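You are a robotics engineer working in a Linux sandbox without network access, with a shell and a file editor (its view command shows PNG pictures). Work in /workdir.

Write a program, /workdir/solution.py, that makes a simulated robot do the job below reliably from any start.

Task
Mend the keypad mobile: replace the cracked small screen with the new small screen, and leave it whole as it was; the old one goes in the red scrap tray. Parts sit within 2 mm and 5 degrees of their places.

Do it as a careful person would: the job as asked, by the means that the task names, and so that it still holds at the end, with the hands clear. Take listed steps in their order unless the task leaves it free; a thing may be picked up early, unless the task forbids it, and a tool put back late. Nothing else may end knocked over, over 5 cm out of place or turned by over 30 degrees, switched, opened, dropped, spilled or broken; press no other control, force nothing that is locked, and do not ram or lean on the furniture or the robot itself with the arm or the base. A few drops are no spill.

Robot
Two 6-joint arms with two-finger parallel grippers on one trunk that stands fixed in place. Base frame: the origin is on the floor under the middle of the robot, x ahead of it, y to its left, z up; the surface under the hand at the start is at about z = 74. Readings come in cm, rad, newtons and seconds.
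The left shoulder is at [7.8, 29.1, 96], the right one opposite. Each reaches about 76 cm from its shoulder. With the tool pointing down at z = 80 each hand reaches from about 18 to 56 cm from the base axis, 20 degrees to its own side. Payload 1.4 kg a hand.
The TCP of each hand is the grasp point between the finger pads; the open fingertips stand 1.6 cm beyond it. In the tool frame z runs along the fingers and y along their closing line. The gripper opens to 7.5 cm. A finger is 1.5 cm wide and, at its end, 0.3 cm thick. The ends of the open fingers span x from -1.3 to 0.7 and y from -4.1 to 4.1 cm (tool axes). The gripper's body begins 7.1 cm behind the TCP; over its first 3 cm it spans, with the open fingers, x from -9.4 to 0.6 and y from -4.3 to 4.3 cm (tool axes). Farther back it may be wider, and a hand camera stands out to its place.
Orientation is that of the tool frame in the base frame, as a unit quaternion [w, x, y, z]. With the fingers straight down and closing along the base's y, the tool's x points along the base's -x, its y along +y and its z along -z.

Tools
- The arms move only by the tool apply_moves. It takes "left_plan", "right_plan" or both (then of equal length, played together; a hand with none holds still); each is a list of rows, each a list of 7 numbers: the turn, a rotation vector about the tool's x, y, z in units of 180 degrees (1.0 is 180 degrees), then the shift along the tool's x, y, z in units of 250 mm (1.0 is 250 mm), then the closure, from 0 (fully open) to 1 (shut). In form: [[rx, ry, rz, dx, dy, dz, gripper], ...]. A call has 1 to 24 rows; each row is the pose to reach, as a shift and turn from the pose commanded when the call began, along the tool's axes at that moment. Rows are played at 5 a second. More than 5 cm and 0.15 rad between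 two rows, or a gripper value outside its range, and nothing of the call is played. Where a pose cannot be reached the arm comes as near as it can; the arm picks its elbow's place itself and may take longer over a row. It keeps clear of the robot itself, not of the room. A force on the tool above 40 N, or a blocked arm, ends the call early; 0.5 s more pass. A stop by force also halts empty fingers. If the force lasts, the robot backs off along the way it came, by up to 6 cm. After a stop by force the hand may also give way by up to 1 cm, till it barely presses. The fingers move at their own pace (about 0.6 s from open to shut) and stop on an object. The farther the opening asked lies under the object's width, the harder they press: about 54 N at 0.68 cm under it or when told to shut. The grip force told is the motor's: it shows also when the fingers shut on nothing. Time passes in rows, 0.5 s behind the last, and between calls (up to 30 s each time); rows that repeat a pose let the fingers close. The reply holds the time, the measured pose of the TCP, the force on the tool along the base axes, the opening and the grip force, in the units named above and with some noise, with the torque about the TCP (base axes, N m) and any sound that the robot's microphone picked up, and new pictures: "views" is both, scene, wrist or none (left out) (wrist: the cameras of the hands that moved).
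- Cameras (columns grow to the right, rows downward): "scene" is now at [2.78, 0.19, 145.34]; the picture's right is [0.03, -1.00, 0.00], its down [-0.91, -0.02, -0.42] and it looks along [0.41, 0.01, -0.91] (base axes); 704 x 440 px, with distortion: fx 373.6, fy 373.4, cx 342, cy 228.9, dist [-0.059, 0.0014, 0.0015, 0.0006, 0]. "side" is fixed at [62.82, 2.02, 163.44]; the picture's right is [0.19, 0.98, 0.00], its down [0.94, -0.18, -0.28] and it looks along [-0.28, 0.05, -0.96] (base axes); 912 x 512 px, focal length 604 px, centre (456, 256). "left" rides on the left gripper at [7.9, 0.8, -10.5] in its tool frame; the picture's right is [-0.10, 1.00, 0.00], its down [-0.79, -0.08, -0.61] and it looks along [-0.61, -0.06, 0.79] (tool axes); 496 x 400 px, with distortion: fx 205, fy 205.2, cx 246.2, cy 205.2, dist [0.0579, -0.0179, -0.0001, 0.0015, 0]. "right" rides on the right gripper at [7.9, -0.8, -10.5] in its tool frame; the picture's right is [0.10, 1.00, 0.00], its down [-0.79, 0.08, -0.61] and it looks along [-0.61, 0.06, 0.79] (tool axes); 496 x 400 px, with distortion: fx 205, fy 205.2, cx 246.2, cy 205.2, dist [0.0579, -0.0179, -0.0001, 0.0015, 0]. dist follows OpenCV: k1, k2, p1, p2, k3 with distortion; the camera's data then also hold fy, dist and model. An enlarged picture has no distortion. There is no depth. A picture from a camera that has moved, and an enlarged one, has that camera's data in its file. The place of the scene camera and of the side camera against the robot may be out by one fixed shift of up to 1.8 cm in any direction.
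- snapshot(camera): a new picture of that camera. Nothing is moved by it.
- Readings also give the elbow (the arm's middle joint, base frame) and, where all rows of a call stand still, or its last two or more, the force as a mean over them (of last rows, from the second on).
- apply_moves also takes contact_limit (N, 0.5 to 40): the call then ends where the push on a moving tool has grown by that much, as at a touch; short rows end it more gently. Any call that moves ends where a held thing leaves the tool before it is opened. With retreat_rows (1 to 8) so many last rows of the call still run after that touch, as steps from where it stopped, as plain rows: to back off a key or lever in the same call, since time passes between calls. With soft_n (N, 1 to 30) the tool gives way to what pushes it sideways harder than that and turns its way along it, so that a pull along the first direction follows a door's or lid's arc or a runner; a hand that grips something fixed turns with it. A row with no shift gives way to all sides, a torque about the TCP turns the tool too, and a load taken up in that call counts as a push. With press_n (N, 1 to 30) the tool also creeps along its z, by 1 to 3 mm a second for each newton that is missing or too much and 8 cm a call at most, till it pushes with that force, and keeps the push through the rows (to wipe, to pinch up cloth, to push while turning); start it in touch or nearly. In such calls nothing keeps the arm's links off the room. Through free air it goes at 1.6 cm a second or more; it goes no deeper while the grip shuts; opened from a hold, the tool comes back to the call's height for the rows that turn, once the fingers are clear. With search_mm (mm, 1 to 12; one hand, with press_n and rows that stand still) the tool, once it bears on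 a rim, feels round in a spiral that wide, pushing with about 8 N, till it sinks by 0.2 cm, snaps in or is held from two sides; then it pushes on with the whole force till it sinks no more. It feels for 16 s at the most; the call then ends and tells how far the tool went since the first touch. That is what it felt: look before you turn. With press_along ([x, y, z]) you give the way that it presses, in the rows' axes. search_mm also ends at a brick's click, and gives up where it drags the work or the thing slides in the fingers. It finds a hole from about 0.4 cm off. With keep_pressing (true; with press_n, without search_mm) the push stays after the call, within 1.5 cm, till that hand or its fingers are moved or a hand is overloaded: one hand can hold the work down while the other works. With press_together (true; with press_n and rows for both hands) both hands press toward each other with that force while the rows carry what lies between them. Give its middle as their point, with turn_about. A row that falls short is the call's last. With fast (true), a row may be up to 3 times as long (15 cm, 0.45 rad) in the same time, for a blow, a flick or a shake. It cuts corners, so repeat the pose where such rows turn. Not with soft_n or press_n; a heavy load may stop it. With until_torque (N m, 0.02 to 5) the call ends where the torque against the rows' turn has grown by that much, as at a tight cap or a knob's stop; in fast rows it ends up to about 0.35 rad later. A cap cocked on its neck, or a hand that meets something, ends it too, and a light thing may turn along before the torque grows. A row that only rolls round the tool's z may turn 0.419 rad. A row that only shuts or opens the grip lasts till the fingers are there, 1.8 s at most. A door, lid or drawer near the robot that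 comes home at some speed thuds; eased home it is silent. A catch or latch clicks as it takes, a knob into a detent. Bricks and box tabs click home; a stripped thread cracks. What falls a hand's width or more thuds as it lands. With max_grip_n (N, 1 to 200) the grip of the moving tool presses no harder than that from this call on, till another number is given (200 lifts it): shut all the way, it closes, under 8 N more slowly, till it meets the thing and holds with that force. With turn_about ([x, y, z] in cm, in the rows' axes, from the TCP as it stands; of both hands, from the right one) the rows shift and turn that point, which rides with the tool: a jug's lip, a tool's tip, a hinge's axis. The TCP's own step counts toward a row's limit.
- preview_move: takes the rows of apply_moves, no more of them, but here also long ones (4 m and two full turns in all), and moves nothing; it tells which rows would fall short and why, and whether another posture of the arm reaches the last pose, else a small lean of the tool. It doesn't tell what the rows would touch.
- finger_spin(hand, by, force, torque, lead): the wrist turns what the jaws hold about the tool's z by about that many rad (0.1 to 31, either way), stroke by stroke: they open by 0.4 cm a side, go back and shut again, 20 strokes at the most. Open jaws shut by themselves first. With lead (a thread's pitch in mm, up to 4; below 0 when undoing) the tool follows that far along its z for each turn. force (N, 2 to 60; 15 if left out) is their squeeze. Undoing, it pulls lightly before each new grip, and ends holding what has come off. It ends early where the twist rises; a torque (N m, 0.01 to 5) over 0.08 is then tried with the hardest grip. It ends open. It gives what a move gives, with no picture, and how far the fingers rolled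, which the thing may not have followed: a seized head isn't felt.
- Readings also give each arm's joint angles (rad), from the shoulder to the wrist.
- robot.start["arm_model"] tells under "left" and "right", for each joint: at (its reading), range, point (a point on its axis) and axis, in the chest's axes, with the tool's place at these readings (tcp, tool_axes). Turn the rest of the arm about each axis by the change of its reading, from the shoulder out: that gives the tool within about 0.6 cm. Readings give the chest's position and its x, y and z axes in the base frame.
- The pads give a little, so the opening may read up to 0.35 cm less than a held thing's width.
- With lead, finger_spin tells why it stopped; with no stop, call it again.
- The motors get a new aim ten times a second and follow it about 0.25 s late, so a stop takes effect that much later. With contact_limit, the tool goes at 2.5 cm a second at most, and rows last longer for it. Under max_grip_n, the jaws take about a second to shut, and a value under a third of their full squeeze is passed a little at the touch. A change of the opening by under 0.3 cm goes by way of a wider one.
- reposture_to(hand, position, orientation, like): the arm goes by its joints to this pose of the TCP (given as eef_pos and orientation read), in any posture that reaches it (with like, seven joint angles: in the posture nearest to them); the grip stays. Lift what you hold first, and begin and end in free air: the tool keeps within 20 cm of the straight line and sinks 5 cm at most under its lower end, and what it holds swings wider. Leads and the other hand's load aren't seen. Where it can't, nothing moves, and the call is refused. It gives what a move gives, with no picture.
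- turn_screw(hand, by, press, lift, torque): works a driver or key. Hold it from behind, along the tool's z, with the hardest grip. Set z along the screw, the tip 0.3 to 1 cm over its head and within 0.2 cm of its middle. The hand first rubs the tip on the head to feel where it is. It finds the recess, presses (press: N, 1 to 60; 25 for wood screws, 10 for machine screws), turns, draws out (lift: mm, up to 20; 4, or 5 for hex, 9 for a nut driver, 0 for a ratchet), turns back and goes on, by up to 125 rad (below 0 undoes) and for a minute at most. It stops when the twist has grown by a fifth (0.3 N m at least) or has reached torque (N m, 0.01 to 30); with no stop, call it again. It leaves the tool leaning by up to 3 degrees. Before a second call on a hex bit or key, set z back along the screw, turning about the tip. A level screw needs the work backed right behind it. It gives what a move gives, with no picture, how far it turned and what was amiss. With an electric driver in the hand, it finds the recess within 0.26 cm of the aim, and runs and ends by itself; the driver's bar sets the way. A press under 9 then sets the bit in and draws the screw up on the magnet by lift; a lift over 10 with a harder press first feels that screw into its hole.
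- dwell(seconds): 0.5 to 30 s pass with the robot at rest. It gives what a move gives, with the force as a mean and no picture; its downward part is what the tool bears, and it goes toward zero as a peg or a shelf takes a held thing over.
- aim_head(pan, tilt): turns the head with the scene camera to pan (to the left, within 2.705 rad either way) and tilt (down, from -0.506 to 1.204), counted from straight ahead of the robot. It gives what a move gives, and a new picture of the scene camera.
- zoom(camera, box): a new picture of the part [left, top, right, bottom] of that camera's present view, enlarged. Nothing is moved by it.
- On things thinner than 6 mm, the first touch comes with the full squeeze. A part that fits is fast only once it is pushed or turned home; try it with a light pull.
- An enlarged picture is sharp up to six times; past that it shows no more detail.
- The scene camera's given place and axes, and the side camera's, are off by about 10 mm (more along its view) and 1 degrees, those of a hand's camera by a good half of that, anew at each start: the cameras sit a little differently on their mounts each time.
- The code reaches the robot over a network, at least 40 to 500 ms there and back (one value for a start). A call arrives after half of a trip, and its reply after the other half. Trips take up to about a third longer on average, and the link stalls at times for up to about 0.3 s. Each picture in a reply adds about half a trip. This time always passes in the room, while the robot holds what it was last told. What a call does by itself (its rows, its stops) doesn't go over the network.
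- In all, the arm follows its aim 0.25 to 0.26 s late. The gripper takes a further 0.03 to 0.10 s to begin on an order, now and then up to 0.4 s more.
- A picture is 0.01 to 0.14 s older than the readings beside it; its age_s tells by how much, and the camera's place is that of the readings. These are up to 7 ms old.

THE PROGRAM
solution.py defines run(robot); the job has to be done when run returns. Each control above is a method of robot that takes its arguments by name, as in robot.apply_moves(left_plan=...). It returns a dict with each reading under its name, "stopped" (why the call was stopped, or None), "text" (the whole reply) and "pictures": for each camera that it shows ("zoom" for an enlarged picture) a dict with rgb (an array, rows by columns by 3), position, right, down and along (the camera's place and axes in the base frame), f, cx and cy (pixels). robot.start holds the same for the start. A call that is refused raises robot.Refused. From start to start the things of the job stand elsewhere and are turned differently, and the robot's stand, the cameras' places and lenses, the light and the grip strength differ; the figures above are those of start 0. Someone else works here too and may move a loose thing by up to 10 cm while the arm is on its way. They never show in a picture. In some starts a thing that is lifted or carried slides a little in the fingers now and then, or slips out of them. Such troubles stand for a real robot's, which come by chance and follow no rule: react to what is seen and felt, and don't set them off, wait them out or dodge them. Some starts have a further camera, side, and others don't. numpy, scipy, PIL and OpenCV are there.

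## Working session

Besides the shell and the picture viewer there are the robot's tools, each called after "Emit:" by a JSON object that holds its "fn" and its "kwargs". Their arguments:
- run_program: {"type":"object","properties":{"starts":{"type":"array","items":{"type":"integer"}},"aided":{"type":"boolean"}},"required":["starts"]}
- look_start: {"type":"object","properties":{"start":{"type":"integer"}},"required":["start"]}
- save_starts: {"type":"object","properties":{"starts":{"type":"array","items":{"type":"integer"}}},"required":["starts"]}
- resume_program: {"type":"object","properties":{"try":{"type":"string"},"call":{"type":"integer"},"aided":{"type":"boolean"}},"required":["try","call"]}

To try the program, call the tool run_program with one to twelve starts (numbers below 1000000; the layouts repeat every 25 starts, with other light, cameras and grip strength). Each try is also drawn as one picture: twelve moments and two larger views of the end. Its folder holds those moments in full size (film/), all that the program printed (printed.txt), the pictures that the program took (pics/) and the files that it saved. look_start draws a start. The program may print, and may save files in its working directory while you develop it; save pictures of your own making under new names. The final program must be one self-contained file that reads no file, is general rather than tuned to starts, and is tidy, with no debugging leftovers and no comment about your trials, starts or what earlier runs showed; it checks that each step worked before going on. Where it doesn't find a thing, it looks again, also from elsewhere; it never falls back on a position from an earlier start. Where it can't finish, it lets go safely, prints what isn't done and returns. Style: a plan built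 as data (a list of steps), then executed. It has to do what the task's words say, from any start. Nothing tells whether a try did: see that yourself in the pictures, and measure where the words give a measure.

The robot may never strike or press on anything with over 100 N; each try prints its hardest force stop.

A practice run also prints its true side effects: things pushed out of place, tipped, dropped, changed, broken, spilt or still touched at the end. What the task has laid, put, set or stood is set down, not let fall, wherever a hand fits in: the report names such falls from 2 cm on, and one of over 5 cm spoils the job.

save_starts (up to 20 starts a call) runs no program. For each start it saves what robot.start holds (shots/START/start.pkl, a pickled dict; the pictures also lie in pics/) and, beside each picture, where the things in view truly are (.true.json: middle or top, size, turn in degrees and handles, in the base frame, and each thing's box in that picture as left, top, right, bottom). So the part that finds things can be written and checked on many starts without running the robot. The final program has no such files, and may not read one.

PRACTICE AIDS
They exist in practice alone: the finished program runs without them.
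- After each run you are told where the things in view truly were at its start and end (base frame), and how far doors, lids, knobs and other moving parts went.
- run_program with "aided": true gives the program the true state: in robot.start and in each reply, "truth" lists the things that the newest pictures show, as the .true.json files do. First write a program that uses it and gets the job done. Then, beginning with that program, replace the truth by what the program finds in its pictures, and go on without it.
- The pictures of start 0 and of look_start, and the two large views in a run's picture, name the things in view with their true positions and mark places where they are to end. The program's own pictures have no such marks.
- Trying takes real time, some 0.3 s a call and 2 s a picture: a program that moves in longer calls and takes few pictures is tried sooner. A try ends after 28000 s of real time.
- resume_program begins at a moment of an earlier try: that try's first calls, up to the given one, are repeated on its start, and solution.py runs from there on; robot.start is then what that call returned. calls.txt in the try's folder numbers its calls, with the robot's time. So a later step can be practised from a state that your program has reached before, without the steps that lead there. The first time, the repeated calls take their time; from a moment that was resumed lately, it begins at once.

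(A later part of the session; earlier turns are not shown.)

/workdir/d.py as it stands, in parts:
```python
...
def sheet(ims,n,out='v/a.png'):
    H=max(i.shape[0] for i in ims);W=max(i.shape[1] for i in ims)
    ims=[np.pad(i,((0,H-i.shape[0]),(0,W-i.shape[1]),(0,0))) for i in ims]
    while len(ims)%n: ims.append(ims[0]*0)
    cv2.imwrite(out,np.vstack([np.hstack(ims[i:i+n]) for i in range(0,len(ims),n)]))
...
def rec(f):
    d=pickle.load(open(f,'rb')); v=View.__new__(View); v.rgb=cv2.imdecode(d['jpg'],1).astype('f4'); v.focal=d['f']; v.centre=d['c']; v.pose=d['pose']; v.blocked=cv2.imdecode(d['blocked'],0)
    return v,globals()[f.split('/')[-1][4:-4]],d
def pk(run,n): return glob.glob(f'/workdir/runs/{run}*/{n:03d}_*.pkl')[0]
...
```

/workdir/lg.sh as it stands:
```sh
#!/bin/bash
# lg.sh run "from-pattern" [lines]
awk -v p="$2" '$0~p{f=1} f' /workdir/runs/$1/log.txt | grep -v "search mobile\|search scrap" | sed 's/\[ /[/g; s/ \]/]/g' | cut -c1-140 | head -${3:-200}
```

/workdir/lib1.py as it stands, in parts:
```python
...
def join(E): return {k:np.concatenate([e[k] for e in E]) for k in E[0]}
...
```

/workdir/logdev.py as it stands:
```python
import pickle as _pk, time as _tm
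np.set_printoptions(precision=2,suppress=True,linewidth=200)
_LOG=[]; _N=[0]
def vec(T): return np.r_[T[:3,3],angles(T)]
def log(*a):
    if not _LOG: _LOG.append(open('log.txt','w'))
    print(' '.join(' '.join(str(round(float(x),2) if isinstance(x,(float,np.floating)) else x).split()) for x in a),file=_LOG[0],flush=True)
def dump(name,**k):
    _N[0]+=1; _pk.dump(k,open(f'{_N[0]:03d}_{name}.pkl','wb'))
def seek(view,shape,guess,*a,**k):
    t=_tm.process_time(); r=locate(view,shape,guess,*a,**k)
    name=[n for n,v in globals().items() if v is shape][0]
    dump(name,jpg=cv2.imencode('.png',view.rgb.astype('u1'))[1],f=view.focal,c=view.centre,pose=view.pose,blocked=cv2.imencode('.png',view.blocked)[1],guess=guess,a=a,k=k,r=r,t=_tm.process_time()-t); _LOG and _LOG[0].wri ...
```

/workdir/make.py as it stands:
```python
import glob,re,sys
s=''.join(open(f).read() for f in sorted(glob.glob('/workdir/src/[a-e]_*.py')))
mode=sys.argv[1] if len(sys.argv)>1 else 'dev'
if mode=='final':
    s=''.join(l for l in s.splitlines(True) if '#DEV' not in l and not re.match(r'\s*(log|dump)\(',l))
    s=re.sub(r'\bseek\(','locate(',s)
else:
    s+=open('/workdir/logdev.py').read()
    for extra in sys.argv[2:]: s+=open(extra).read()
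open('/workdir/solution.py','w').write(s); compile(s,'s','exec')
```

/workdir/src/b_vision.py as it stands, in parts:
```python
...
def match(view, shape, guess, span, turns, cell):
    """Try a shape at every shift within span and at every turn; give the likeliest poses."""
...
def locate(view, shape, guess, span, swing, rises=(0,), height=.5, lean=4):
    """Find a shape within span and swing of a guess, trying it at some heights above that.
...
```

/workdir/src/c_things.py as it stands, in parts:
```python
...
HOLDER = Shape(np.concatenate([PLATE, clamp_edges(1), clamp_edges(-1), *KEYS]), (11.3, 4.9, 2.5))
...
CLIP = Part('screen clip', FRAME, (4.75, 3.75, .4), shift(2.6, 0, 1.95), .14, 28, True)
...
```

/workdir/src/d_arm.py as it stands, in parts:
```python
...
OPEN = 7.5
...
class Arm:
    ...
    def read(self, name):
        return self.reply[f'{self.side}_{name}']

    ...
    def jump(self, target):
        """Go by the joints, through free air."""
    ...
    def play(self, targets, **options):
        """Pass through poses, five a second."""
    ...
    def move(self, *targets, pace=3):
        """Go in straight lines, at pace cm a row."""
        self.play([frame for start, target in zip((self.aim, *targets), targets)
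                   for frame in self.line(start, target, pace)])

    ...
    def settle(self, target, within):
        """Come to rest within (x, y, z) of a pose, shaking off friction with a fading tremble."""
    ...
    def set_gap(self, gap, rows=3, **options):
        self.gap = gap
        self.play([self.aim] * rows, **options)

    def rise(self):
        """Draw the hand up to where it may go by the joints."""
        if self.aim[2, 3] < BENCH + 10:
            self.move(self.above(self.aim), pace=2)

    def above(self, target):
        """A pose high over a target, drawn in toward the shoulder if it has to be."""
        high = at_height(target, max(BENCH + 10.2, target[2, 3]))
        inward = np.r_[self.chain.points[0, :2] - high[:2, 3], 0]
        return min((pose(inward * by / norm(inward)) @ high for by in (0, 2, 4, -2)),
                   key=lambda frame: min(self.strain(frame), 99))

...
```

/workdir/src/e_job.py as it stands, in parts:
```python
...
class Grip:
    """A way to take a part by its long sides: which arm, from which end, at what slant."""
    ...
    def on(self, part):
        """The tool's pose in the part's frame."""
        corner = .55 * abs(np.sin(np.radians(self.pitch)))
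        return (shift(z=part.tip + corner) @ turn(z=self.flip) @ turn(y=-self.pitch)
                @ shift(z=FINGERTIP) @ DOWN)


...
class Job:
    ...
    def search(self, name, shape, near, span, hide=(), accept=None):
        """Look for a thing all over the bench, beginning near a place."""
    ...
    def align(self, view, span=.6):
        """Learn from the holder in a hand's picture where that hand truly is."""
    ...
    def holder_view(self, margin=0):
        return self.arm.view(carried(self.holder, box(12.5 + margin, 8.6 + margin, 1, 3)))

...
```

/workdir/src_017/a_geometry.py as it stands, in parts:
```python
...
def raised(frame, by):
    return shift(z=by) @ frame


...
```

```bash
cd /workdir; ./lg.sh 020_start305 "take off the front" 400 | grep -v "mount\|bias\|there\|align\|settle\|grip\|ease" | sed 's/#[0-9]* //g' | cut -c1-100 | head -120
```

```text
==== take off the front cover
shut -0.08 [-0.06 -0.01 0.01 -0.01 -0.12 0.12]
L0 [0.4, -0.7, -0.7] 4.72 32.2
L 0.3 [-0.01 0.01 0.02] [1.2, 0.1, -0.8] 4.72 32.6
L 0.6 [0. 0.04 -0.01] [-2.5, 1.1, -2.2] 4.72 32.4
L 0.9 [-0.08 0.04 0.02] [-0.3, 0.2, -2.7] 4.72 32.1
L 1.2 [0.01 0.05 0.04] [1.8, -1.2, -1.6] 4.72 32.0
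heard pop
L 1.5 [-0.04 0.2 0.61] [-0.4, -0.9, -1.1] 4.72 33.0
L 1.8 [-0.07 0.24 1.11] [1.2, -0.6, -0.5] 4.72 31.9
L 2.1 [0.02 0.16 1.63] [-0.8, 1.0, -0.4] 4.72 32.6
held front cover 0.93 [0.01 0. 0. 0.02 -0.02 -0.04]
carry [40. -5. 74. 0. 0. 45.03]
held front cover 0.86 [0.03 -0. -0.01 -0.04 0.43 0.13]
touch -0.6 [1.96 1.79 1.41 1.13 0.71 0.5 0.28 0.26 0.26] [-0.7, 0.9, 1.8]
see front cover 0.83 [0.18 0. -0.04 -0.03 -0.93 -0.08]
==== clip 28
shut -0.11 [-0.01 -0.07 -0.14 0.22 0.01 -0.14]
L0 [-1.0, -0.1, 0.7] 3.64 25.1
L 0.3 [-0.03 -0. 0.03] [-0.1, -0.2, -1.3] 3.64 25.6
in hand 0.93 [0.04 0.07 -0.1 0.28 -0.03 0.17]
L 0.6 [0.01 0.03 0.03] [0.1, 0.8, -2.1] 3.64 25.6
in hand 0.92 [0.03 0.07 -0.12 0.26 0.06 0.21]
L 0.9 [0.04 0.04 0.08] [2.5, -0.4, -3.2] 3.64 25.5
in hand 0.91 [0.03 0.08 -0.12 0.38 0.01 0.11]
heard pop
L 1.2 [0.06 -0.01 0.68] [-1.7, 1.5, -0.8] 3.64 24.9
in hand 0.81 [0.08 0.06 -0.06 0.14 -0.42 0.27]
L 1.5 [0.03 0.07 0.93] [0.5, 0.2, -1.2] 3.64 25.0
in hand 0.85 [-0.03 0.07 -0.22 0.19 0.74 0.26]
L 1.8 [-0.01 -0.05 1.38] [0.0, 0.8, -0.2] 3.64 25.0
L 2.1 [0. -0.1 1.65] [2.2, -1.6, -1.8] 3.64 25.2
held screen clip 0.81 [0.11 0.08 -0.02 0.35 -0.59 -0.12]
carry [51.71 7.26 75.95 0. 0. 45.03]
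held screen clip 0.81 [-0. -0. -0.02 0.31 -0.03 -0.16]
heard snap
TROUBLE stopped in row 12 (left hand): the held thing left the tool; the commanded pose is now the m
see screen clip 0.97 [-0.15 -0.25 1.26 0.4 -0.73 0.3]
heard pop
shut -0.08 [-0.02 0.02 -0.15 -0.14 0.15 -0.02]
L0 [-0.2, 0.3, 0.3] 3.67 25.2
L 0.3 [-0.01 0.01 0.09] [-0.3, 1.4, -0.3] 3.67 25.3
in hand 0.83 [-0.28 -0.03 -0.09 -0.14 0.96 0.21]
L 0.6 [-0.08 0.01 0.23] [4.8, -3.6, -0.5] 3.67 25.1
in hand 0.78 [-0.28 -0.03 -0.09 -0.21 0.96 0.19]
L 0.9 [-0.04 0.1 0.23] [0.4, 0.0, -0.5] 3.67 25.4
in hand 0.87 [-0.28 -0.03 -0.09 -0.17 0.92 0.17]
L 1.2 [-0.01 0.15 0.71] [-0.5, 1.0, 0.0] 3.67 25.4
in hand 0.8 [-0.22 -0.02 0. -0.07 0.29 0.11]
L 1.5 [0.04 0.08 1.12] [2.1, -1.4, 0.2] 3.67 25.7
in hand 0.91 [-0.26 -0.05 -0.07 0.57 0.81 -0.44]
L 1.8 [0.04 0.09 1.31] [0.5, 0.9, -1.4] 3.67 25.2
L 2.1 [0.06 0. 1.79] [-1.1, 0.4, 0.3] 3.67 25.0
held screen clip 0.81 [-0.21 -0.02 0. -0.15 0.28 0.16]
carry [51.69 7.04 75.95 0. 0. 45.08]
held screen clip 0.9 [0.01 -0.02 0. -0.05 -0.12 0.07]
pushed 0.35 [-0.06 -0.09 -0.01]
heard snap
pushed 0.7 [-0.05 -0.04 -0.17]
seated 0.97 [0.01 -0. 0.02 0.22 -0.19 -0.14]
==== clip 28
see screen clip 0.97 [-0.03 0.1 0.01 -0.02 -0.01 0.06]
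shut -0.08 [-0.06 0.01 0.03 0.19 -0.03 -0.03]
L0 [1.1, -0.7, -0.4] 3.67 24.3
heard pop
L 0.3 [-0.02 0.01 0.01] [-1.3, 0.5, -0.5] 3.67 24.3
in hand 0.84 [-0.15 -0.02 -0.21 0.44 0.89 -0.43]
L 0.6 [-0.04 -0.03 0.35] [-0.9, -0.3, 0.1] 3.67 24.6
in hand 0.77 [-0.16 -0.01 -0.22 -0.17 1.01 -0.03]
L 0.9 [-0.11 0.06 0.56] [4.3, -2.2, -0.5] 3.67 24.4
in hand 0.77 [-0.16 -0.01 -0.23 -0.13 1.06 -0.07]
L 1.2 [-0.01 0.2 0.71] [-0.3, 0.1, -1.0] 3.67 24.5
in hand 0.84 [-0.1 -0. -0.14 -0.11 0.37 -0.11]
L 1.5 [-0.01 0.18 1.13] [-0.8, 0.0, -0.4] 3.67 24.3
in hand 0.87 [-0.09 -0.01 -0.13 -0.16 0.4 -0.03]
L 1.8 [0.04 0.17 1.41] [-0.3, 1.4, -0.4] 3.67 24.5
L 2.1 [0.04 0.17 1.65] [-2.1, 0.7, 0.4] 3.67 24.5
held screen clip 0.89 [-0.02 -0.04 -0.02 -0.23 -0.34 0.09]
carry [51.69 7.04 75.95 0. 0. 45.08]
held screen clip 0.9 [-0.01 -0. -0.01 -0.27 0.18 0.26]
heard snap
pushed 0.35 [0.02 -0. -0.03]
seated 0.97 [0.01 -0.01 0.02 0.28 -0.22 -0.58]
==== clip 50
see screen clip 0.97 [0. 0.13 -0.02 -0. -0.18 0.05]
heard pop
shut -0.07 [-0.01 -0. -0.03 -0.09 0.05 -0.04]
L0 [0.2, 0.2, -0.6] 3.68 51.3
L 0.3 [-0.02 0.05 -0.] [0.4, -0.8, 0.0] 3.68 50.9
in hand 0.79 [-0.13 -0. -0.04 0.17 -0.36 -0.48]
L 0.6 [-0.09 0. 0.19] [0.4, 0.0, 0.1] 3.68 50.5
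in hand 0.84 [-0.17 -0. -0.11 -0.06 0.12 -0.28]
L 0.9 [-0.01 -0.01 0.58] [0.7, -0.8, -0.8] 3.68 51.2
in hand 0.82 [-0.15 -0.02 -0.08 -0.13 -0.01 -0.24]
L 1.2 [0. 0.14 0.62] [0.6, -0.4, -0.8] 3.68 51.5
in hand 0.81 [-0.28 -0.01 -0.27 0.15 1.25 -0.46]
L 1.5 [-0.05 0.12 0.91] [0.4, -0.7, -1.0] 3.68 51.0
in hand 0.75 [-0.18 -0. -0.13 -0.19 0.23 -0.13]
L 1.8 [-0.02 0.11 1.17] [0.6, -0.8, -0.6] 3.68 49.9
L 2.1 [0.08 0.01 1.63] [0.8, -0.4, -0.7] 3.68 50.7
held screen clip 0.84 [-0.1 -0.01 -0.01 0.06 -0.46 -0.31]
carry [51.69 7.04 75.95 0. 0. 45.08]
held screen clip 0.93 [-0. 0.02 -0.01 0.41 -0.02 -0.45]
heard snap
pushed 0.35 [-0.07 0.01 -0.06]
seated 0.94 [0.01 -0. 0.02 0.14 -0.19 0.48]
==== clip 14
see screen clip 0.97 [-0.04 0.09 -0.05 0.13 -0.19 -0.07]
shut -0.03 [-0.05 -0.02 -0.05 -0.11 -0.05 -0.15]
L0 [1.2, -0.2, -0.6] 3.72 14.2
L 0.3 [0.07 0.03 -0.] [-3.2, 2.2, -0.6] 3.72 14.3
in hand 0.88 [-0.03 0.01 -0.1 -0. 0.09 0.37]
L 0.6 [-0.01 0.01 0.07] [-0.1, -0.6, -0.9] 3.72 14.1
in hand 0.88 [-0.06 0.01 -0.13 -0.04 -0.03 0.42]
L 0.9 [0.01 0.03 0.15] [0.2, 0.3, -1.7] 3.72 12.8
in hand 0.82 [-0.08 0.01 -0.23 -0.01 0.11 0.44]
L 1.2 [-0.08 0.12 0.36] [-3.8, 2.4, 0.1] 2.54 0.1
TROUBLE stopped in row 1 (left hand): the held thing left the tool; the commanded pose is now the me
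see screen clip 0.97 [0.61 0.15 1.28 0.22 -0.67 0.49]
heard pop
```

```bash
cd /workdir; for s in 311 208; do echo "#### $s"; ./lg.sh 020_start$s "==== clip 28" 400 | grep -v "mount\|bias\|there\|align\|settle\|grip\|carry\|in hand\|see \|L 1.[58]\|L 2" | sed 's/#[0-9]* //g' | awk '/^L /{printf "%s:%s/%s ", $2, $5, $8; next} {print}' | cut -c1-110; done
```

```text
#### 311
==== clip 28
shut -0.06 [-0.01 -0.02 -0.01 0.02 0.04 0.06]
L0 [2.0, -1.1, 0.6] 3.69 26.8
0.3:0.03]/-2.1] 0.6:0.03]/-2.0] heard pop
0.9:0.53]/-0.8] 1.2:0.72]/-0.9] held screen clip 0.89 [-0.03 0.01 -0.01 0.24 -0.1 0.02]
held screen clip 0.88 [-0.02 -0.01 -0. 0.16 0.23 0.13]
heard snap
ease [0.02 0.03 0.29] [-0.5, 0.1, -0.1]
pushed 0.35 [0.03 0. -0.06]
seated 0.91 [-0. -0.01 -0.01 0.07 -0.16 -0.28]
==== clip 28
shut -0.02 [0.02 -0.02 0.19 0.15 0.03 -0.02]
L0 [0.0, -0.7, -0.5] 3.73 30.9
0.3:-0.01]/-1.2] 0.6:0.04]/-2.6] 0.9:0.04]/-4.5] 1.2:0.08]/-4.9] heard pop
held screen clip 0.91 [0.06 0. -0.01 -0.19 -0.24 -0.15]
held screen clip 0.68 [-0.03 -0.01 0.01 0.04 0.13 0.13]
ease [0.01 -0.07 0.34] [0.1, 0.2, 0.9]
pushed 0.35 [-0.04 -0.06 -0.01]
ease [0.03 -0.05 0.66] [0.7, -0.8, 2.6]
pushed 0.7 [-0.01 -0.06 -0.04]
ease [-0.01 -0.07 1.34] [-0.6, 0.4, 4.4]
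pushed 1.4 [-0.06 -0.06 -0.06]
held screen clip 0.91 [0. 0. 0.01 0.25 -0.01 0.13]
ease [0.02 0.02 0.41] [-0.6, 0.2, 0.8]
pushed 0.35 [0.04 -0.01 0.06]
ease [-0.03 -0.03 0.7] [0.8, 0.4, 2.3]
pushed 0.7 [-0.04 -0.01 -0.]
ease [-0.03 0.01 1.36] [-0.6, -0.6, 3.8]
pushed 1.4 [-0.02 0.02 -0.04]
held screen clip 0.88 [-0.04 0. -0.01 0.4 0.04 -0.1]
ease [-0.03 -0. 0.35] [-1.1, -0.3, 1.4]
pushed 0.35 [-0.03 0.01 0.]
ease [-0.09 -0.09 0.66] [-2.7, 1.2, 2.0]
pushed 0.7 [-0.14 -0.01 -0.04]
ease [-0.07 -0.04 1.33] [-1.7, 1.3, 3.3]
pushed 1.4 [-0.09 0. -0.07]
held screen clip 0.94 [0.01 0.01 -0.01 0.26 0.08 -0.14]
ease [0.04 0.03 0.42] [1.4, 0.0, 1.6]
pushed 0.35 [0.06 -0.01 0.07]
ease [0.03 -0.06 0.73] [-1.1, 0.4, 1.7]
pushed 0.7 [-0.02 -0.07 0.03]
ease [0.03 -0.05 1.4] [-0.3, 0.8, 2.6]
pushed 1.4 [-0.02 -0.07 0.]
TROUBLE the screen clip does not go home
touch -0.0 [2.11 1.89 1.42 1.24 1.01 1.02 1.] [-0.8, 0.5, 2.7]
shut -0.08 [-0.05 -0.03 -0.03 0.09 -0.15 -0.02]
L0 [-1.3, 0.4, 0.4] 3.67 25.9
0.3:0.04]/-0.4] 0.6:0.1]/-0.2] 0.9:0.46]/0.0] 1.2:0.7]/0.0] held screen clip 0.91 [-0.03 -0.01 -0.02 -0.04 0.4
held screen clip 0.87 [-0.01 -0.01 0.02 0.16 -0.8 0.12]
heard snap
ease [0.04 0.05 0.27] [-0.8, -0.2, 1.7]
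pushed 0.35 [0.07 0.01 -0.08]
seated 0.78 [-0.01 -0. 0. 0.06 -0.19 0.04]
==== clip 50
shut -0.09 [-0. 0.03 0.02 -0.04 0.33 -0.02]
L0 [-1.0, 0.5, 0.0] 3.66 45.4
0.3:0.02]/-0.6] heard pop
0.6:0.17]/-0.1] 0.9:0.56]/-0.6] 1.2:0.94]/0.7] held screen clip 0.93 [0.06 0.06 0.01 0.57 0.37 0.46]
held screen clip 0.83 [-0.02 -0.01 0. 0.29 0.08 0.14]
heard snap
ease [0.03 -0. 0.37] [1.5, -1.4, 1.7]
pushed 0.35 [0.02 -0.02 0.02]
seated 0.95 [-0.01 -0. 0. 0.11 -0.1 -0.51]
==== clip 14
shut -3.75 [-0.06 -0.16 -0.24 0.25 0.04 0.04]
shut -0.05 [-0.06 -0.04 -0.15 0.09 -0.15 0.14]
L0 [-1.3, 0.5, 0.2] 3.7 11.2
0.3:0.03]/-0.4] 0.6:0.11]/-1.2] 0.9:0.4]/-0.5] TROUBLE stopped in row 1 (left hand): the held thing left the t
shut -3.75 [0.06 0. -0.04 0.14 0.02 0.05]
shut -0.05 [0.03 0.05 0.03 -0.12 0.04 0.04]
L0 [-0.3, 0.9, 0.4] 3.7 9.2
heard pop
0.3:0.04]/0.7] 0.6:0.51]/-1.1] 0.9:0.63]/0.3] 1.2:0.73]/-0.5] held screen clip 0.8 [-0.04 0.07 -0.03 0.49 0.46
held screen clip 0.83 [-0.01 -0. -0.01 0.23 0.04 0.1]
heard snap
ease [-0.03 -0.05 0.34] [-1.4, 0.6, 1.4]
pushed 0.35 [-0.06 -0.01 -0.01]
seated 0.85 [-0.01 -0. 0. -0. -0.11 -0.1]
#### 208
==== clip 28
shut -0.08 [-0.03 0. 0.04 0.11 -0.09 0.08]
L0 [-0.1, 0.5, 0.5] 3.67 26.6
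heard pop
0.3:0.15]/0.2] 0.6:0.38]/0.5] 0.9:0.48]/-0.7] 1.2:0.59]/-0.6] held screen clip 0.91 [0. 0.01 0.01 -0.01 0.17 -
held screen clip 0.85 [-0.02 0.02 -0.01 0.51 -0.04 0.55]
heard snap
ease [-0.01 0.03 0.33] [-0.2, 0.0, 0.3]
pushed 0.35 [-0.01 0.03 -0.02]
seated 0.95 [-0.01 -0. 0.01 -0.13 -0.02 -0.4]
==== clip 28
shut -0.05 [0.05 0. 0.1 -0.06 0.06 0.15]
L0 [-2.0, -0.4, 0.3] 3.7 27.4
0.3:0.01]/-2.1] heard pop
0.6:0.44]/0.1] 0.9:0.62]/0.0] 1.2:0.87]/-1.2] held screen clip 0.91 [0.02 0.03 -0. 0.13 -0.17 -0.1]
held screen clip 0.93 [-0.02 -0.02 -0. -0.29 -0.06 -0.41]
heard snap
ease [-0.07 0.03 0.28] [-1.9, -0.1, 1.2]
pushed 0.35 [-0.07 0.03 -0.07]
seated 0.96 [-0.01 0. 0. -0.19 -0.12 0.22]
==== clip 50
shut -3.75 [-0.1 0.1 -0.23 0.03 -0.08 -0.06]
heard pop
shut -0.07 [0.01 0.03 0. -0.2 0.03 0.07]
L0 [1.3, 0.6, 1.4] 3.68 46.1
0.3:0.14]/0.0] 0.6:0.19]/-1.0] 0.9:0.59]/-1.7] 1.2:0.72]/-1.5] held screen clip 0.82 [0.08 0.07 0.03 -0.12 -0.
held screen clip 0.81 [-0.04 -0.04 0.02 -0.03 0.08 -0.05]
ease [0.02 0. 0.42] [-0.5, -0.3, 1.2]
pushed 0.35 [0.03 0. 0.07]
ease [0.01 0.02 0.73] [0.7, 0.1, 2.4]
pushed 0.7 [0.02 0.02 0.03]
ease [0.03 0.02 1.43] [2.9, 2.4, 4.6]
pushed 1.4 [0.04 0.02 0.03]
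held screen clip 0.87 [-0.02 0.01 0.02 -0.05 -0.02 -0.21]
ease [0.02 0.04 0.37] [0.2, 0.5, 1.0]
pushed 0.35 [0.03 0.04 0.02]
ease [0.05 0.04 0.7] [0.3, 0.7, 2.5]
pushed 0.7 [0.06 0.05 0.]
ease [0.06 0.03 1.32] [-3.2, -2.8, 4.4]
pushed 1.4 [0.07 0.05 -0.08]
held screen clip 0.93 [-0.01 -0.01 0.01 -0.17 0.07 -0.22]
ease [0.03 0.01 0.42] [-0.4, -1.1, 3.1]
pushed 0.35 [0.03 0.02 0.07]
ease [0.03 0.05 0.74] [0.0, 0.4, 2.0]
pushed 0.7 [0.04 0.05 0.04]
ease [0.05 0.01 1.42] [0.3, -0.4, 3.6]
pushed 1.4 [0.06 0.02 0.02]
held screen clip 0.78 [-0.01 0.01 0. 0.13 0.17 0.24]
ease [0.02 0.06 0.46] [0.9, 0.3, 1.3]
pushed 0.35 [0.02 0.07 0.11]
ease [0.05 0.02 0.76] [-1.0, -1.0, 2.3]
pushed 0.7 [0.06 0.03 0.07]
ease [-0. 0.03 1.4] [0.3, 0.1, 5.5]
pushed 1.4 [-0. 0.04 0.]
TROUBLE the screen clip does not go home
touch -0.0 [2.02 1.78 1.4 1.17 0.96 0.94 0.91] [0.1, -1.1, 3.0]
shut -3.75 [-0.43 0.48 -0.98 -1.09 -0.61 0.11]
TROUBLE the fingers missed the screen clip
```

```bash
cd /workdir; grep -n -A14 "==== clip 14" runs/020_start305/log.txt | cut -c1-100; grep -B4 "shut -3.75" runs/020*/log.txt runs/019*/log.txt | grep "settle\|shut" | cut -c6-100
```

```text
198:==== clip 14
199-#119 #120 see screen clip 0.97 [-0.04 0.09 -0.05 0.13 -0.19 -0.07]
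200-#121 align 0.89 [-0.05 0.08 -0.06 0.2 0.04 -0.18]
201-#122 there screen clip 0.96
202-settle [0.06 0.01 0.03]
203-#123 align 0.83 [ 0.08 -0.03 0.05 -0.07 0.06 0.2 ]
204-#124 there screen clip 0.89
205-settle [-0.02 -0.04 0.04]
206-shut -0.03 [-0.05 -0.02 -0.05 -0.11 -0.05 -0.15]
207-L0 [1.2, -0.2, -0.6] 3.72 14.2
208-L 0.3 [ 0.07 0.03 -0. ] [-3.2, 2.2, -0.6] 3.72 14.3
209-#125 in hand 0.88 [-0.03 0.01 -0.1 -0. 0.09 0.37]
210-L 0.6 [-0.01 0.01 0.07] [-0.1, -0.6, -0.9] 3.72 14.1
211-#126 in hand 0.88 [-0.06 0.01 -0.13 -0.04 -0.03 0.42]
212-L 0.9 [0.01 0.03 0.15] [0.2, 0.3, -1.7] 3.72 12.8
020_start208/log.txt-settle [-0.06 -0.03 -0.09]
020_start208/log.txt-settle [-0.03 -0.03 -0.07]
020_start208/log.txt-settle [0.03 0.05 0.07]
020_start208/log.txt-settle [-0.05 -0.02 -0.03]
020_start208/log.txt:shut -3.75 [-0.1 0.1 -0.23 0.03 -0.08 -0.06]
020_start208/log.txt-settle [-0. -0.05 -0.09]
020_start208/log.txt-settle [ 0.02 -0.01 0.08]
020_start208/log.txt-settle [-0.06 -0.03 -0.05]
020_start208/log.txt:shut -3.75 [-0.43 0.48 -0.98 -1.09 -0.61 0.11]
020_start311/log.txt-settle [-0.12 0.06 -0.16]
020_start311/log.txt-settle [-0.1 0.05 -0.2 ]
020_start311/log.txt-settle [ 0.01 -0.04 0.11]
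020_start311/log.txt-settle [-0.01 -0.02 0.02]
020_start311/log.txt:shut -3.75 [-0.06 -0.16 -0.24 0.25 0.04 0.04]
020_start311/log.txt-settle [-0.14 -0.06 -0.2 ]
020_start311/log.txt-settle [-0.03 -0.04 0.01]
020_start311/log.txt:shut -3.75 [ 0.06 0. -0.04 0.14 0.02 0.05]
019_start301/log.txt-settle [-0.05 0.03 -0.02]
019_start301/log.txt-settle [-0.05 -0.01 0.03]
019_start301/log.txt:shut -3.75 [-0.09 0.01 -0.16 0.17 -0.07 -0.09]
```

```bash
cd /workdir; cat > t.py <<'EOF'
exec(open('/workdir/d.py').read())
ims=[]
for r,n in (('020_start305',125),('020_start305',127),('020_start305',123)):
    v,sh,d=rec(pk(r,n)); ims.append(cv2.resize(v.rgb[...,::-1].astype('u1'),None,fx=1.5,fy=1.5,interpolation=cv2.INTER_CUBIC))
sheet(ims[:2],2)
EOF
python3 t.py
```

```text
(no output)
```

View /workdir/v/a.png

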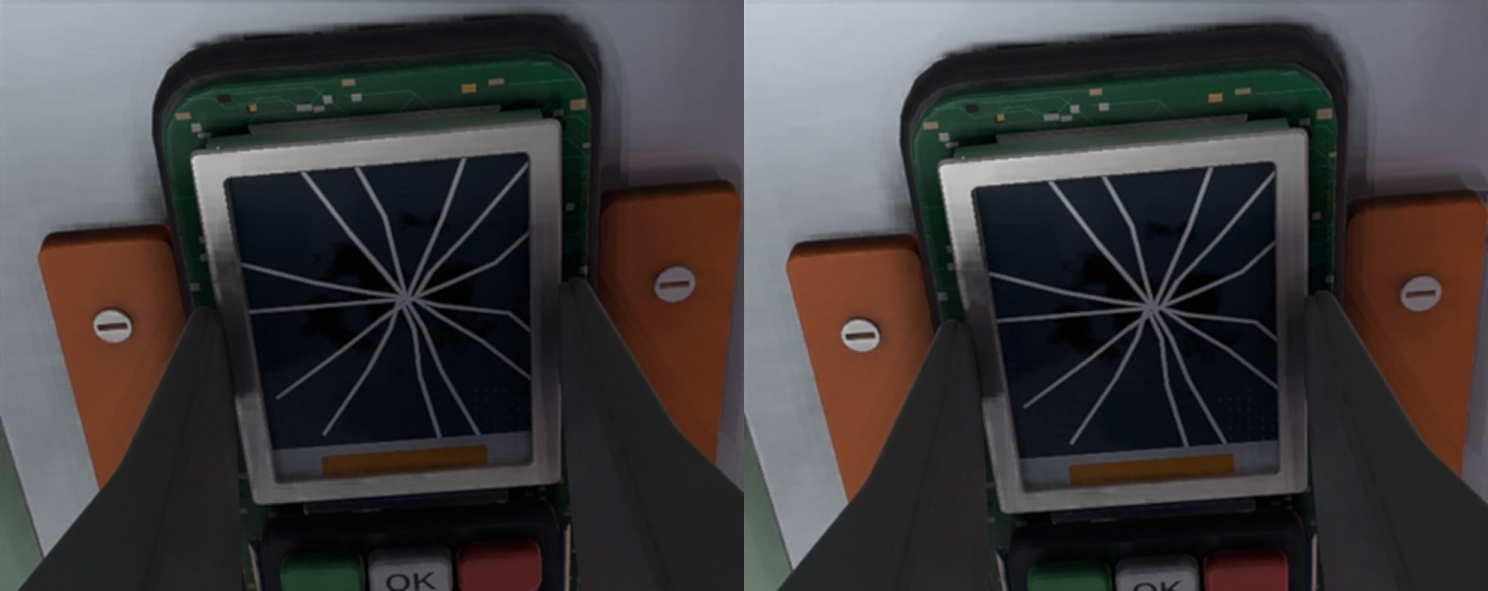

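```bash
cd /workdir; cat > t.py <<'EOF'
import glob,re,numpy as np,collections
np.set_printoptions(precision=2,suppress=True,linewidth=220)
D=collections.defaultdict(list)
for f in sorted(glob.glob('runs/01[79]*/log.txt')+glob.glob('runs/020*/log.txt')):
    for l in open(f):
        if l.startswith('===='): st=l[5:30].strip()
        m=re.search(r'settle \[([^\]]*)\]',l)
        if m: z=float(m[1].split()[2])
        m=re.match(r'shut (\S+) \[([^\]]*)\]',l)
        if m: D[st[:4] if st.startswith('clip') else st].append((z,float(m[2].split()[2]),float(m[1]),f[5:8]))
for k,v in D.items():
    print(k,len(v)); print('   ',' '.join(f"{int(round(a*100))}>{int(round(b*100))}{'' if -.3<c<.12 else 'R' if c>0 else 'X'}" for a,b,c,r in v))
EOF
python3 t.py
```

```text
take off the front cover 21
    3>-8 -3>0 0>-5 -3>-6 2>21 2>-2 3>-2 -1>-7 2>-2 -2>5 0>-15 4>6 2>-2 -2>-2 -3>2 -6>-11 -4>-7 -6>7 -6>-9 -1>1 6>13
take off the screen clip 30
    0>-14 1>17 2>2 1>16R 6>-3 4>-8 -3>0X 0>-2X -8>21R 2>9 2>-11 -4>-1 4>18 -1>-7 -1>-16 1>-4 3>-16X -3>-1 0>-1 0>-5 5>4 4>-17X 3>-12 5>13 5>-5 -2>-4 6>-6 4>-5 2>7 -2>-2
put the cracked screen in 27
    0>-5 -2>10R 5>-3 -6>7R 2>-1 3>-4 -2>-1 -2>-3 6>15R 5>-1 -1>3 -2>3 4>15R -3>18R 0>-8X -2>-1 3>1 -3>-5 5>-2 -1>8R 0>-15X -5>-4 5>-5 0>11R 3>5 6>-5 -1>-1
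put in the new screen 16
    -3>4 -1>-2 3>0 -1>2 3>-2 -5>0 -6>-7 2>-4 -2>5 2>-5 5>-8 -5>2 2>-1 -5>-2 -2>6 -5>0
click on the screen clip 15
    -1>2 16>-13 18>-18 14>-13 13>-16 11>-10 1>-1 -3>3 -3>3 1>-2 0>2 3>-1 4>3 -3>-1 1>-1
click on the front cover 15
    3>-2 -2>3 2>-1 4>-6 2>0 -1>4 0>1 -2>-3 4>-6 -5>-9 -2>-1 3>-7 -2>6 3>-1 -2>4
clip 19
    -4>4 -15>10 -3>-23X 6>0 -5>-98X 3>-14 -3>-15 -4>3 3>-3 4>-5 2>6 1>-1 3>19 -5>-3 -2>2 2>-24X 4>-15 1>-4X -2>3
```

```bash
cd /workdir; cat > t.py <<'EOF'
import glob,re,numpy as np,collections
np.set_printoptions(precision=2,suppress=True,linewidth=220)
R=[]
for f in sorted(glob.glob('runs/01[79]*/log.txt')+glob.glob('runs/020*/log.txt')):
    zs=[]
    for l in open(f):
        m=re.search(r'settle \[([^\]]*)\]',l)
        if m: zs.append(float(m[1].split()[2])); continue
        m=re.match(r'shut (\S+) \[([^\]]*)\]',l)
        if m and zs:
            t=0
            for z in zs[:-1]: t=np.clip(t+.3*z,-.15,.15)
            R.append((len(zs),-t,zs[-1],float(m[2].split()[2]),float(m[1])))
        if not l.startswith('heard'): zs=[]
R=np.array(R); R=R[abs(R[:,3])<.5]
for n in range(1,9):
    r=R[R[:,0]==n]
    if len(r): print(n,len(r),'shut z mean %.2f sd %.2f'%(r[:,3].mean(),r[:,3].std()),' '.join(f"{int(round(a*100))}/{int(round(b*100))}/{int(round(c*100))}" for _,a,b,c,_ in r[:22]))
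ok=R[(R[:,4]>-.3)&(R[:,4]<.12)]
A=np.c_[ok[:,1:3],np.ones(len(ok))]; c=np.linalg.lstsq(A,ok[:,3],rcond=None)[0]; print(c,(ok[:,3]-A@c).std(),ok[:,3].std())
EOF
python3 t.py
```

```text
1 85 shut z mean -0.00 sd 0.07 0/1/17 0/0/-5 0/-3/4 0/-1/2 0/3/-2 0/-2/10 0/-1/-2 0/-2/3 0/0/-5 0/6/-3 0/-6/7 0/2/-1 0/3/0 0/2/-1 0/4/-6 0/-3/0 0/0/-2 0/-4/-1 0/-2/-1 0/2/0 0/3/-2 0/4/18
2 23 shut z mean -0.02 sd 0.08 4/0/-14 2/-3/0 3/5/-3 2/1/16 2/-1/2 -2/2/21 3/2/-2 4/2/-11 2/3/-2 2/5/-1 6/-1/-16 5/2/-4 -3/4/6 3/0/-5 2/5/-8 5/-2/-2 2/-5/-4 4/6/-5 2/-2/-2 -3/-1/1 4/-3/-15 -2/3/-3
3 11 shut z mean 0.03 sd 0.09 7/4/-8 2/3/-4 7/2/9 2/6/15 0/-1/-7 7/-2/5 -5/-1/8 4/-3/2 -1/-4/-7 -1/-2/4 -4/3/19
4 5 shut z mean -0.00 sd 0.10 3/-3/-6 0/-2/3 3/0/-15 2/-4/4 -2/6/13
5 5 shut z mean -0.08 sd 0.08 -3/2/2 15/-2/-3 9/6/-6 -3/-6/-9 7/-3/-23
6 3 shut z mean -0.13 sd 0.09 6/3/-14 1/1/-1 8/2/-24
7 2 shut z mean -0.04 sd 0.03 -2/3/-8 6/-3/-1
8 8 shut z mean -0.07 sd 0.13 -15/16/-13 -15/18/-18 -15/14/-13 -15/-8/21 -15/13/-16 -15/11/-10 15/4/-17 8/-15/10
[ 0.04 -0.37 -0.01] 0.06771046094209307 0.06993618876861757
```

```bash
cd /workdir; cat > exp.py <<'EOF'
def probe(job, flip):
    arm = job.arm
    hold = Grip(arm, flip, 0 if arm.side == 'left' else 7).on(CLIP)
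    target = raised(job.holder @ CLIP.seat, 2.2) @ hold
    arm.rise(); arm.jump(arm.above(target)); arm.set_gap(5)
    job.align(job.holder_view(3), 1.8)
    arm.move(target, pace=2)
    job.align(job.holder_view(), 1)
    e = lambda: '%d,%d,%d' % tuple(np.round(100 * (arm.tool - target)[:3, 3]))
    def series(name, f, n):
        arm.settle(target, 9)
        out = [e()]
        for i in range(n):
            f(i); out.append(e())
        log('S', name, *out)
    def dwell(i): arm.reply = job.robot.dwell(seconds=.5)
    for k in range(2):
        series('dwell', dwell, 12)
        series('row', lambda i: arm.play([arm.aim]), 12)
        series('rows6', lambda i: arm.play([arm.aim] * 6), 6)
        series('gap', lambda i: arm.set_gap(5 if i % 2 else 3.7, 6, max_grip_n=28), 6)
    arm.settle(target, 9)
    for i in range(8):
        v = job.holder_view(); s, T = locate(v, HOLDER, job.holder, .6, 2, (0,), 1.5, 6)
        log('V', e(), (job.holder @ inv(T) @ arm.tool - target)[:3, 3] * 100, s)
        dwell(0)
PLAN = PLAN[:2] + [('p0', probe, (0,)), ('p180', probe, (180,))]
TRIES = 1
EOF
python3 make.py dev exp.py
```

```text
(no output)
```

Emit:
{"fn": "run_program", "kwargs": {"starts": [311,304]}}

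```text
start 311: the program ran to its end; ended at 390 s after 220 calls; force stops 0; side effects: none; picture: runs/021_start311/film.png
truly, at the start (base frame, cm): keypad middle [47.2, 4.0, 76.2], turned -45.0 degrees; new small screen middle [35.2, 11.1, 75.2], turned -46.0 degrees; front cover middle [49.0, 5.9, 76.0], turned -45.0 degrees; cracked small screen middle [50.8, 7.7, 76.0], turned -45.0 degrees; scrap top [58.2, -3.3, 74.4], turned -45.0 degrees; charging port board middle [29.9, 24.2, 75.2], turned -48.0 degrees; fingerprint sensor plate middle [33.6, 27.9, 75.0], turned -47.0 degrees; parts mat middle [41.5, 17.2, 74.5], turned -46.0 degrees; earpiece middle [26.2, 20.6, 75.2], turned -42.0 degrees; small main board middle [37.4, 31.7, 75.2], turned -43.0 degrees; parts mat middle [27.1, 27.1, 74.5], turned -45.0 degrees; vibration motor middle [22.7, 17.0, 75.2], turned -48.0 degrees; twin camera middle [25.3, 31.2, 75.3], turned -49.0 degrees; compact battery middle [30.5, 36.4, 75.3], turned -47.0 degrees; loudspeaker middle [21.3, 27.2, 75.2], turned -42.0 degrees; slotted speaker mesh middle [17.3, 23.3, 75.1], turned -45.0 degrees
truly, at the end (base frame, cm): keypad middle [47.2, 4.0, 76.2], turned -45.0 degrees; new small screen middle [35.2, 11.1, 75.2], turned -46.0 degrees; screen clip middle [50.8, 7.7, 76.1], turned -45.0 degrees; front cover middle [49.0, 5.9, 76.0], turned -45.0 degrees; cracked small screen middle [50.8, 7.7, 76.0], turned -45.0 degrees; scrap top [58.2, -3.3, 74.4], turned -45.0 degrees; compact battery middle [30.5, 36.4, 75.3], turned -47.0 degrees; twin camera middle [25.3, 31.2, 75.3], turned -49.0 degrees; fingerprint sensor plate middle [33.6, 27.9, 75.0], turned -47.0 degrees; small main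 board middle [37.4, 31.7, 75.2], turned -43.0 degrees; parts mat middle [27.1, 27.1, 74.5], turned -45.0 degrees; charging port board middle [29.9, 24.2, 75.2], turned -48.0 degrees; loudspeaker middle [21.3, 27.2, 75.2], turned -42.0 degrees; earpiece middle [26.2, 20.6, 75.2], turned -42.0 degrees; slotted speaker mesh middle [17.3, 23.3, 75.1], turned -45.0 degrees; vibration motor middle [22.7, 17.0, 75.2], turned -48.0 degrees

start 304: the program ran to its end; ended at 402 s after 218 calls; force stops 0; side effects: none; picture: runs/021_start304/film.png
truly, at the start (base frame, cm): keypad middle [43.6, 0.5, 76.2], turned -45.0 degrees; new small screen middle [31.8, 7.0, 75.2], turned -41.0 degrees; front cover middle [45.5, 2.3, 76.0], turned -45.0 degrees; cracked small screen middle [47.3, 4.2, 76.0], turned -45.0 degrees; scrap top [54.7, -6.9, 74.4], turned -45.0 degrees; earpiece middle [22.7, 17.0, 75.2], turned -42.0 degrees; charging port board middle [26.4, 20.7, 75.2], turned -48.0 degrees; parts mat middle [37.6, 13.6, 74.5], turned -41.0 degrees; vibration motor middle [19.2, 13.5, 75.2], turned -48.0 degrees; fingerprint sensor plate middle [30.1, 24.4, 75.0], turned -47.0 degrees; parts mat middle [23.6, 23.5, 74.5], turned -45.0 degrees; small main board middle [33.9, 28.2, 75.2], turned -43.0 degrees; red scrap tray middle [54.7, -6.9, 75.1], turned -45.0 degrees; loudspeaker middle [17.8, 23.7, 75.2], turned -42.0 degrees; twin camera middle [21.7, 27.6, 75.3], turned -49.0 degrees; compact battery middle [26.9, 32.9, 75.3], turned -47.0 degrees
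truly, at the end (base frame, cm): keypad middle [43.6, 0.5, 76.2], turned -45.0 degrees; new small screen middle [31.8, 7.0, 75.2], turned -41.0 degrees; screen clip middle [47.3, 4.2, 76.1], turned -45.0 degrees; front cover middle [45.5, 2.3, 76.0], turned -45.0 degrees; cracked small screen middle [47.3, 4.2, 76.0], turned -45.0 degrees; scrap top [54.7, -6.9, 74.4], turned -45.0 degrees; compact battery middle [26.9, 32.9, 75.3], turned -47.0 degrees; twin camera middle [21.7, 27.6, 75.3], turned -49.0 degrees; small main board middle [33.9, 28.2, 75.2], turned -43.0 degrees; fingerprint sensor plate middle [30.1, 24.4, 75.0], turned -47.0 degrees; parts mat middle [23.6, 23.5, 74.5], turned -45.0 degrees; charging port board middle [26.4, 20.7, 75.2], turned -48.0 degrees; loudspeaker middle [17.8, 23.7, 75.2], turned -42.0 degrees; earpiece middle [22.7, 17.0, 75.2], turned -42.0 degrees; leaflet middle [33.0, 57.0, 87.3], turned -45.0 degrees; vibration motor middle [19.2, 13.5, 75.2], turned -48.0 degrees
```

```bash
cd /workdir; grep -h "^S\|^V\|====\|TROUB" runs/021_start311/log.txt | cut -c1-200; grep -h "^S" runs/021_start304/log.txt | cut -c1-200 | head -8
```

```text
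==== find the mobile and the scrap tray
==== measure the nearer hand
==== p0
S dwell -5,0,-2 -5,0,-2 -5,0,-2 -5,0,-2 -5,0,-2 -5,0,-2 -5,0,-2 -5,0,-2 -5,0,-2 -5,-1,-2 -5,-1,-2 -5,-1,-2 -5,-1,-2
S row -2,1,5 -4,3,-1 -4,3,-1 -4,3,-1 -4,3,-1 -5,3,-1 -5,3,-1 -5,3,-1 -5,3,-1 -5,3,-1 -5,3,-1 -5,3,-1 -5,3,-1
S rows6 3,1,18 3,0,19 3,0,18 3,0,18 3,0,18 3,0,18 3,0,18
S gap -8,2,-11 -8,0,-13 5,-5,10 -17,4,-37 -9,0,-18 -17,5,-40 -9,0,-19
S dwell -2,-4,-7 -2,-4,-7 -2,-4,-7 -2,-4,-7 -2,-4,-7 -2,-4,-7 -2,-5,-7 -2,-5,-7 -2,-5,-7 -2,-5,-7 -2,-5,-7 -2,-5,-7 -2,-5,-7
S row -3,-3,-6 -3,-3,-6 -3,-3,-6 -3,-3,-6 -3,-3,-6 -3,-3,-6 -3,-3,-6 -3,-3,-6 -3,-3,-6 -3,-3,-6 -3,-3,-6 -3,-3,-6 -3,-3,-6
S rows6 -8,0,-9 -8,1,-9 -8,1,-9 -9,1,-9 -9,1,-9 -9,1,-9 -9,1,-9
S gap -13,4,-21 -2,-6,0 -5,-1,-5 0,-1,8 5,-4,8 9,-7,28 0,-2,17
V -1,-6,2 [-3.7 -0.54 -8.5 ] 0.99
V 0,1,-1 [-4.07 0.04 -8.56] 0.99
V -1,1,-1 [-4.36 0.18 -8.54] 0.99
V -1,1,-2 [-4.72 0.37 -8.57] 0.99
V -1,1,-2 [-4.84 0.27 -8.62] 0.99
V -1,1,-2 [-4.93 0.44 -8.91] 0.99
V -2,1,-2 [-5.1 0.54 -8.94] 0.99
V -2,1,-2 [-5.3 0.72 -8.98] 0.99
==== p180
S dwell 5,-3,5 5,-3,5 5,-3,5 5,-3,5 5,-3,5 5,-3,5 5,-3,5 5,-3,5 5,-3,4 5,-3,4 5,-3,4 5,-3,4 5,-4,4
S row -5,6,-10 -5,6,-10 -5,6,-10 -4,6,-10 -4,6,-10 -4,6,-10 -4,6,-9 -4,6,-9 -4,6,-9 -4,6,-9 -3,5,-9 -3,5,-9 -3,5,-9
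S rows6 3,2,-4 3,2,-4 4,2,-3 4,1,-3 3,-1,-3 3,-1,-3 3,-1,-3
S gap -4,-2,-5 -3,-8,-3 -2,-6,-3 -4,1,-6 -4,1,-6 -4,1,-6 -4,1,-6
S dwell -2,4,-6 -2,4,-7 -2,4,-7 -2,4,-7 -2,4,-7 -2,4,-7 -2,4,-7 -2,4,-7 -2,4,-7 -2,4,-7 -3,4,-7 -3,5,-7 -3,5,-7
S row 2,-1,1 1,0,0 1,0,0 1,0,0 1,0,0 1,0,0 1,0,0 1,0,0 1,0,0 1,0,0 1,0,0 1,0,0 1,0,0
S rows6 -3,3,-11 -4,3,-11 -4,3,-11 -4,3,-11 -4,3,-11 -4,3,-11 -4,3,-11
S gap -9,5,-15 2,0,-2 2,-1,-1 1,-3,-1 1,-2,-1 2,0,-1 2,0,-1
V -7,3,-12 [-14.55 -5.38 -14.95] 0.83
V -7,3,-12 [-14.43 -6.17 -14.72] 0.84
V -7,3,-12 [-14.22 -6.71 -14.38] 0.82
V -7,3,-11 [-14.34 -6.51 -13.49] 0.8
V -7,3,-11 [-13.9 -6.69 -13.84] 0.82
V -6,3,-11 [-13.69 -6.9 -13.16] 0.82
V -6,2,-10 [-13.31 -7. -12.73] 0.82
V -6,2,-10 [-13.22 -7.05 -12.62] 0.82
S dwell -2,0,-3 -2,0,-3 -2,0,-3 -2,0,-3 -2,0,-3 -2,0,-3 -2,0,-3 -3,0,-3 -3,0,-3 -3,0,-4 -3,0,-4 -3,0,-4 -3,0,-4
S row 5,-7,4 5,-7,4 5,-7,4 5,-7,4 5,-7,4 5,-7,4 5,-7,4 5,-7,4 5,-7,4 5,-7,4 5,-7,4 5,-8,4 5,-8,4
S rows6 -1,-2,-9 -6,0,-15 -6,0,-15 -6,0,-15 -6,0,-15 -6,0,-15 -6,0,-15
S gap -3,-1,-6 -1,-3,-2 -1,-3,-3 -1,-3,-6 -3,-3,-6 2,0,1 1,-2,1
S dwell -3,-8,-3 0,-6,-2 0,-6,-2 0,-6,-2 0,-6,-2 0,-6,-2 0,-6,-2 0,-7,-1 1,-7,-1 1,-7,0 1,-7,0 1,-7,0 1,-7,0
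S row -7,4,-13 -8,6,-17 -8,6,-17 -8,6,-17 -8,6,-17 -8,6,-17 -8,6,-17 -8,6,-17 -9,7,-17 -9,7,-17 -9,7,-17 -9,7,-17 -9,7,-17
S rows6 -5,-2,-2 -5,-1,-2 -5,-1,-2 -5,-1,-2 -5,-1,-2 -5,-1,-2 -5,-1,-2
S gap -2,-1,2 -15,4,-6 -5,1,12 -4,0,-2 -4,0,-2 -9,4,-6 -11,4,-5
```

```bash
cd /workdir; cat > exp.py <<'EOF'
def probe(job, flip):
    arm = job.arm
    hold = Grip(arm, flip, 0 if arm.side == 'left' else 7).on(CLIP)
    target = raised(job.holder @ CLIP.seat, 2.2) @ hold
    arm.rise(); arm.jump(arm.above(target)); arm.set_gap(5)
    job.align(job.holder_view(3), 1.8)
    arm.move(target, pace=2)
    job.align(job.holder_view(), 1)
    e = lambda: '%d' % np.round(100 * (arm.tool - target)[2, 3])
    def series(name, f, n):
        arm.settle(target, 9)
        out = [e()]; t = arm.reply['t']
        for i in range(n):
            f(i); out.append(e())
        log('S', name, *out, 'dt', (arm.reply['t'] - t) / n, arm.read('opening'))
    def raw(gaps, dz=None, **k):
        dz = dz if dz is not None else [0] * len(gaps)
        r = job.robot.apply_moves(**{arm.side + '_plan': [[0, 0, 0, 0, 0, z / 25, 1 - g / OPEN] for g, z in zip(gaps, dz)]}, **k)
        arm.reply = r; arm.gap = gaps[-1]
    a = lambda i: (3.7, 5) if i % 2 else (5, 3.7)
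    series('nolimit 1row', lambda i: raw([a(i)[1]]), 8)
    series('nolimit ramp', lambda i: raw(list(np.linspace(*a(i), 13)[1:])), 8)
    series('tiny pose', lambda i: raw([5] * 6, [.002, 0] * 3), 8)
    series('nolimit moving', lambda i: raw([a(i)[1]] * 6, [.03, 0] * 3), 8)
    series('small step', lambda i: raw([5 if i % 2 else 4.6] * 2), 8)
    series('limit 1row', lambda i: raw([a(i)[1]], max_grip_n=28), 8)
    series('limit ramp', lambda i: raw(list(np.linspace(*a(i), 13)[1:]), max_grip_n=28), 8)
    series('limit moving', lambda i: raw([a(i)[1]] * 6, [.03, 0] * 3, max_grip_n=28), 8)
    series('limit 6', lambda i: raw([a(i)[1]] * 6, max_grip_n=6), 8)
    series('full shut', lambda i: raw([5 if i % 2 else 0] * 3, max_grip_n=28), 8)
    series('200 full', lambda i: raw([5 if i % 2 else 0] * 3, max_grip_n=200), 8)
    series('settles', lambda i: arm.settle(target, 9), 8)
PLAN = PLAN[:2] + [('p0', probe, (0,))]
TRIES = 1
EOF
python3 make.py dev exp.py
```

```text
(no output)
```

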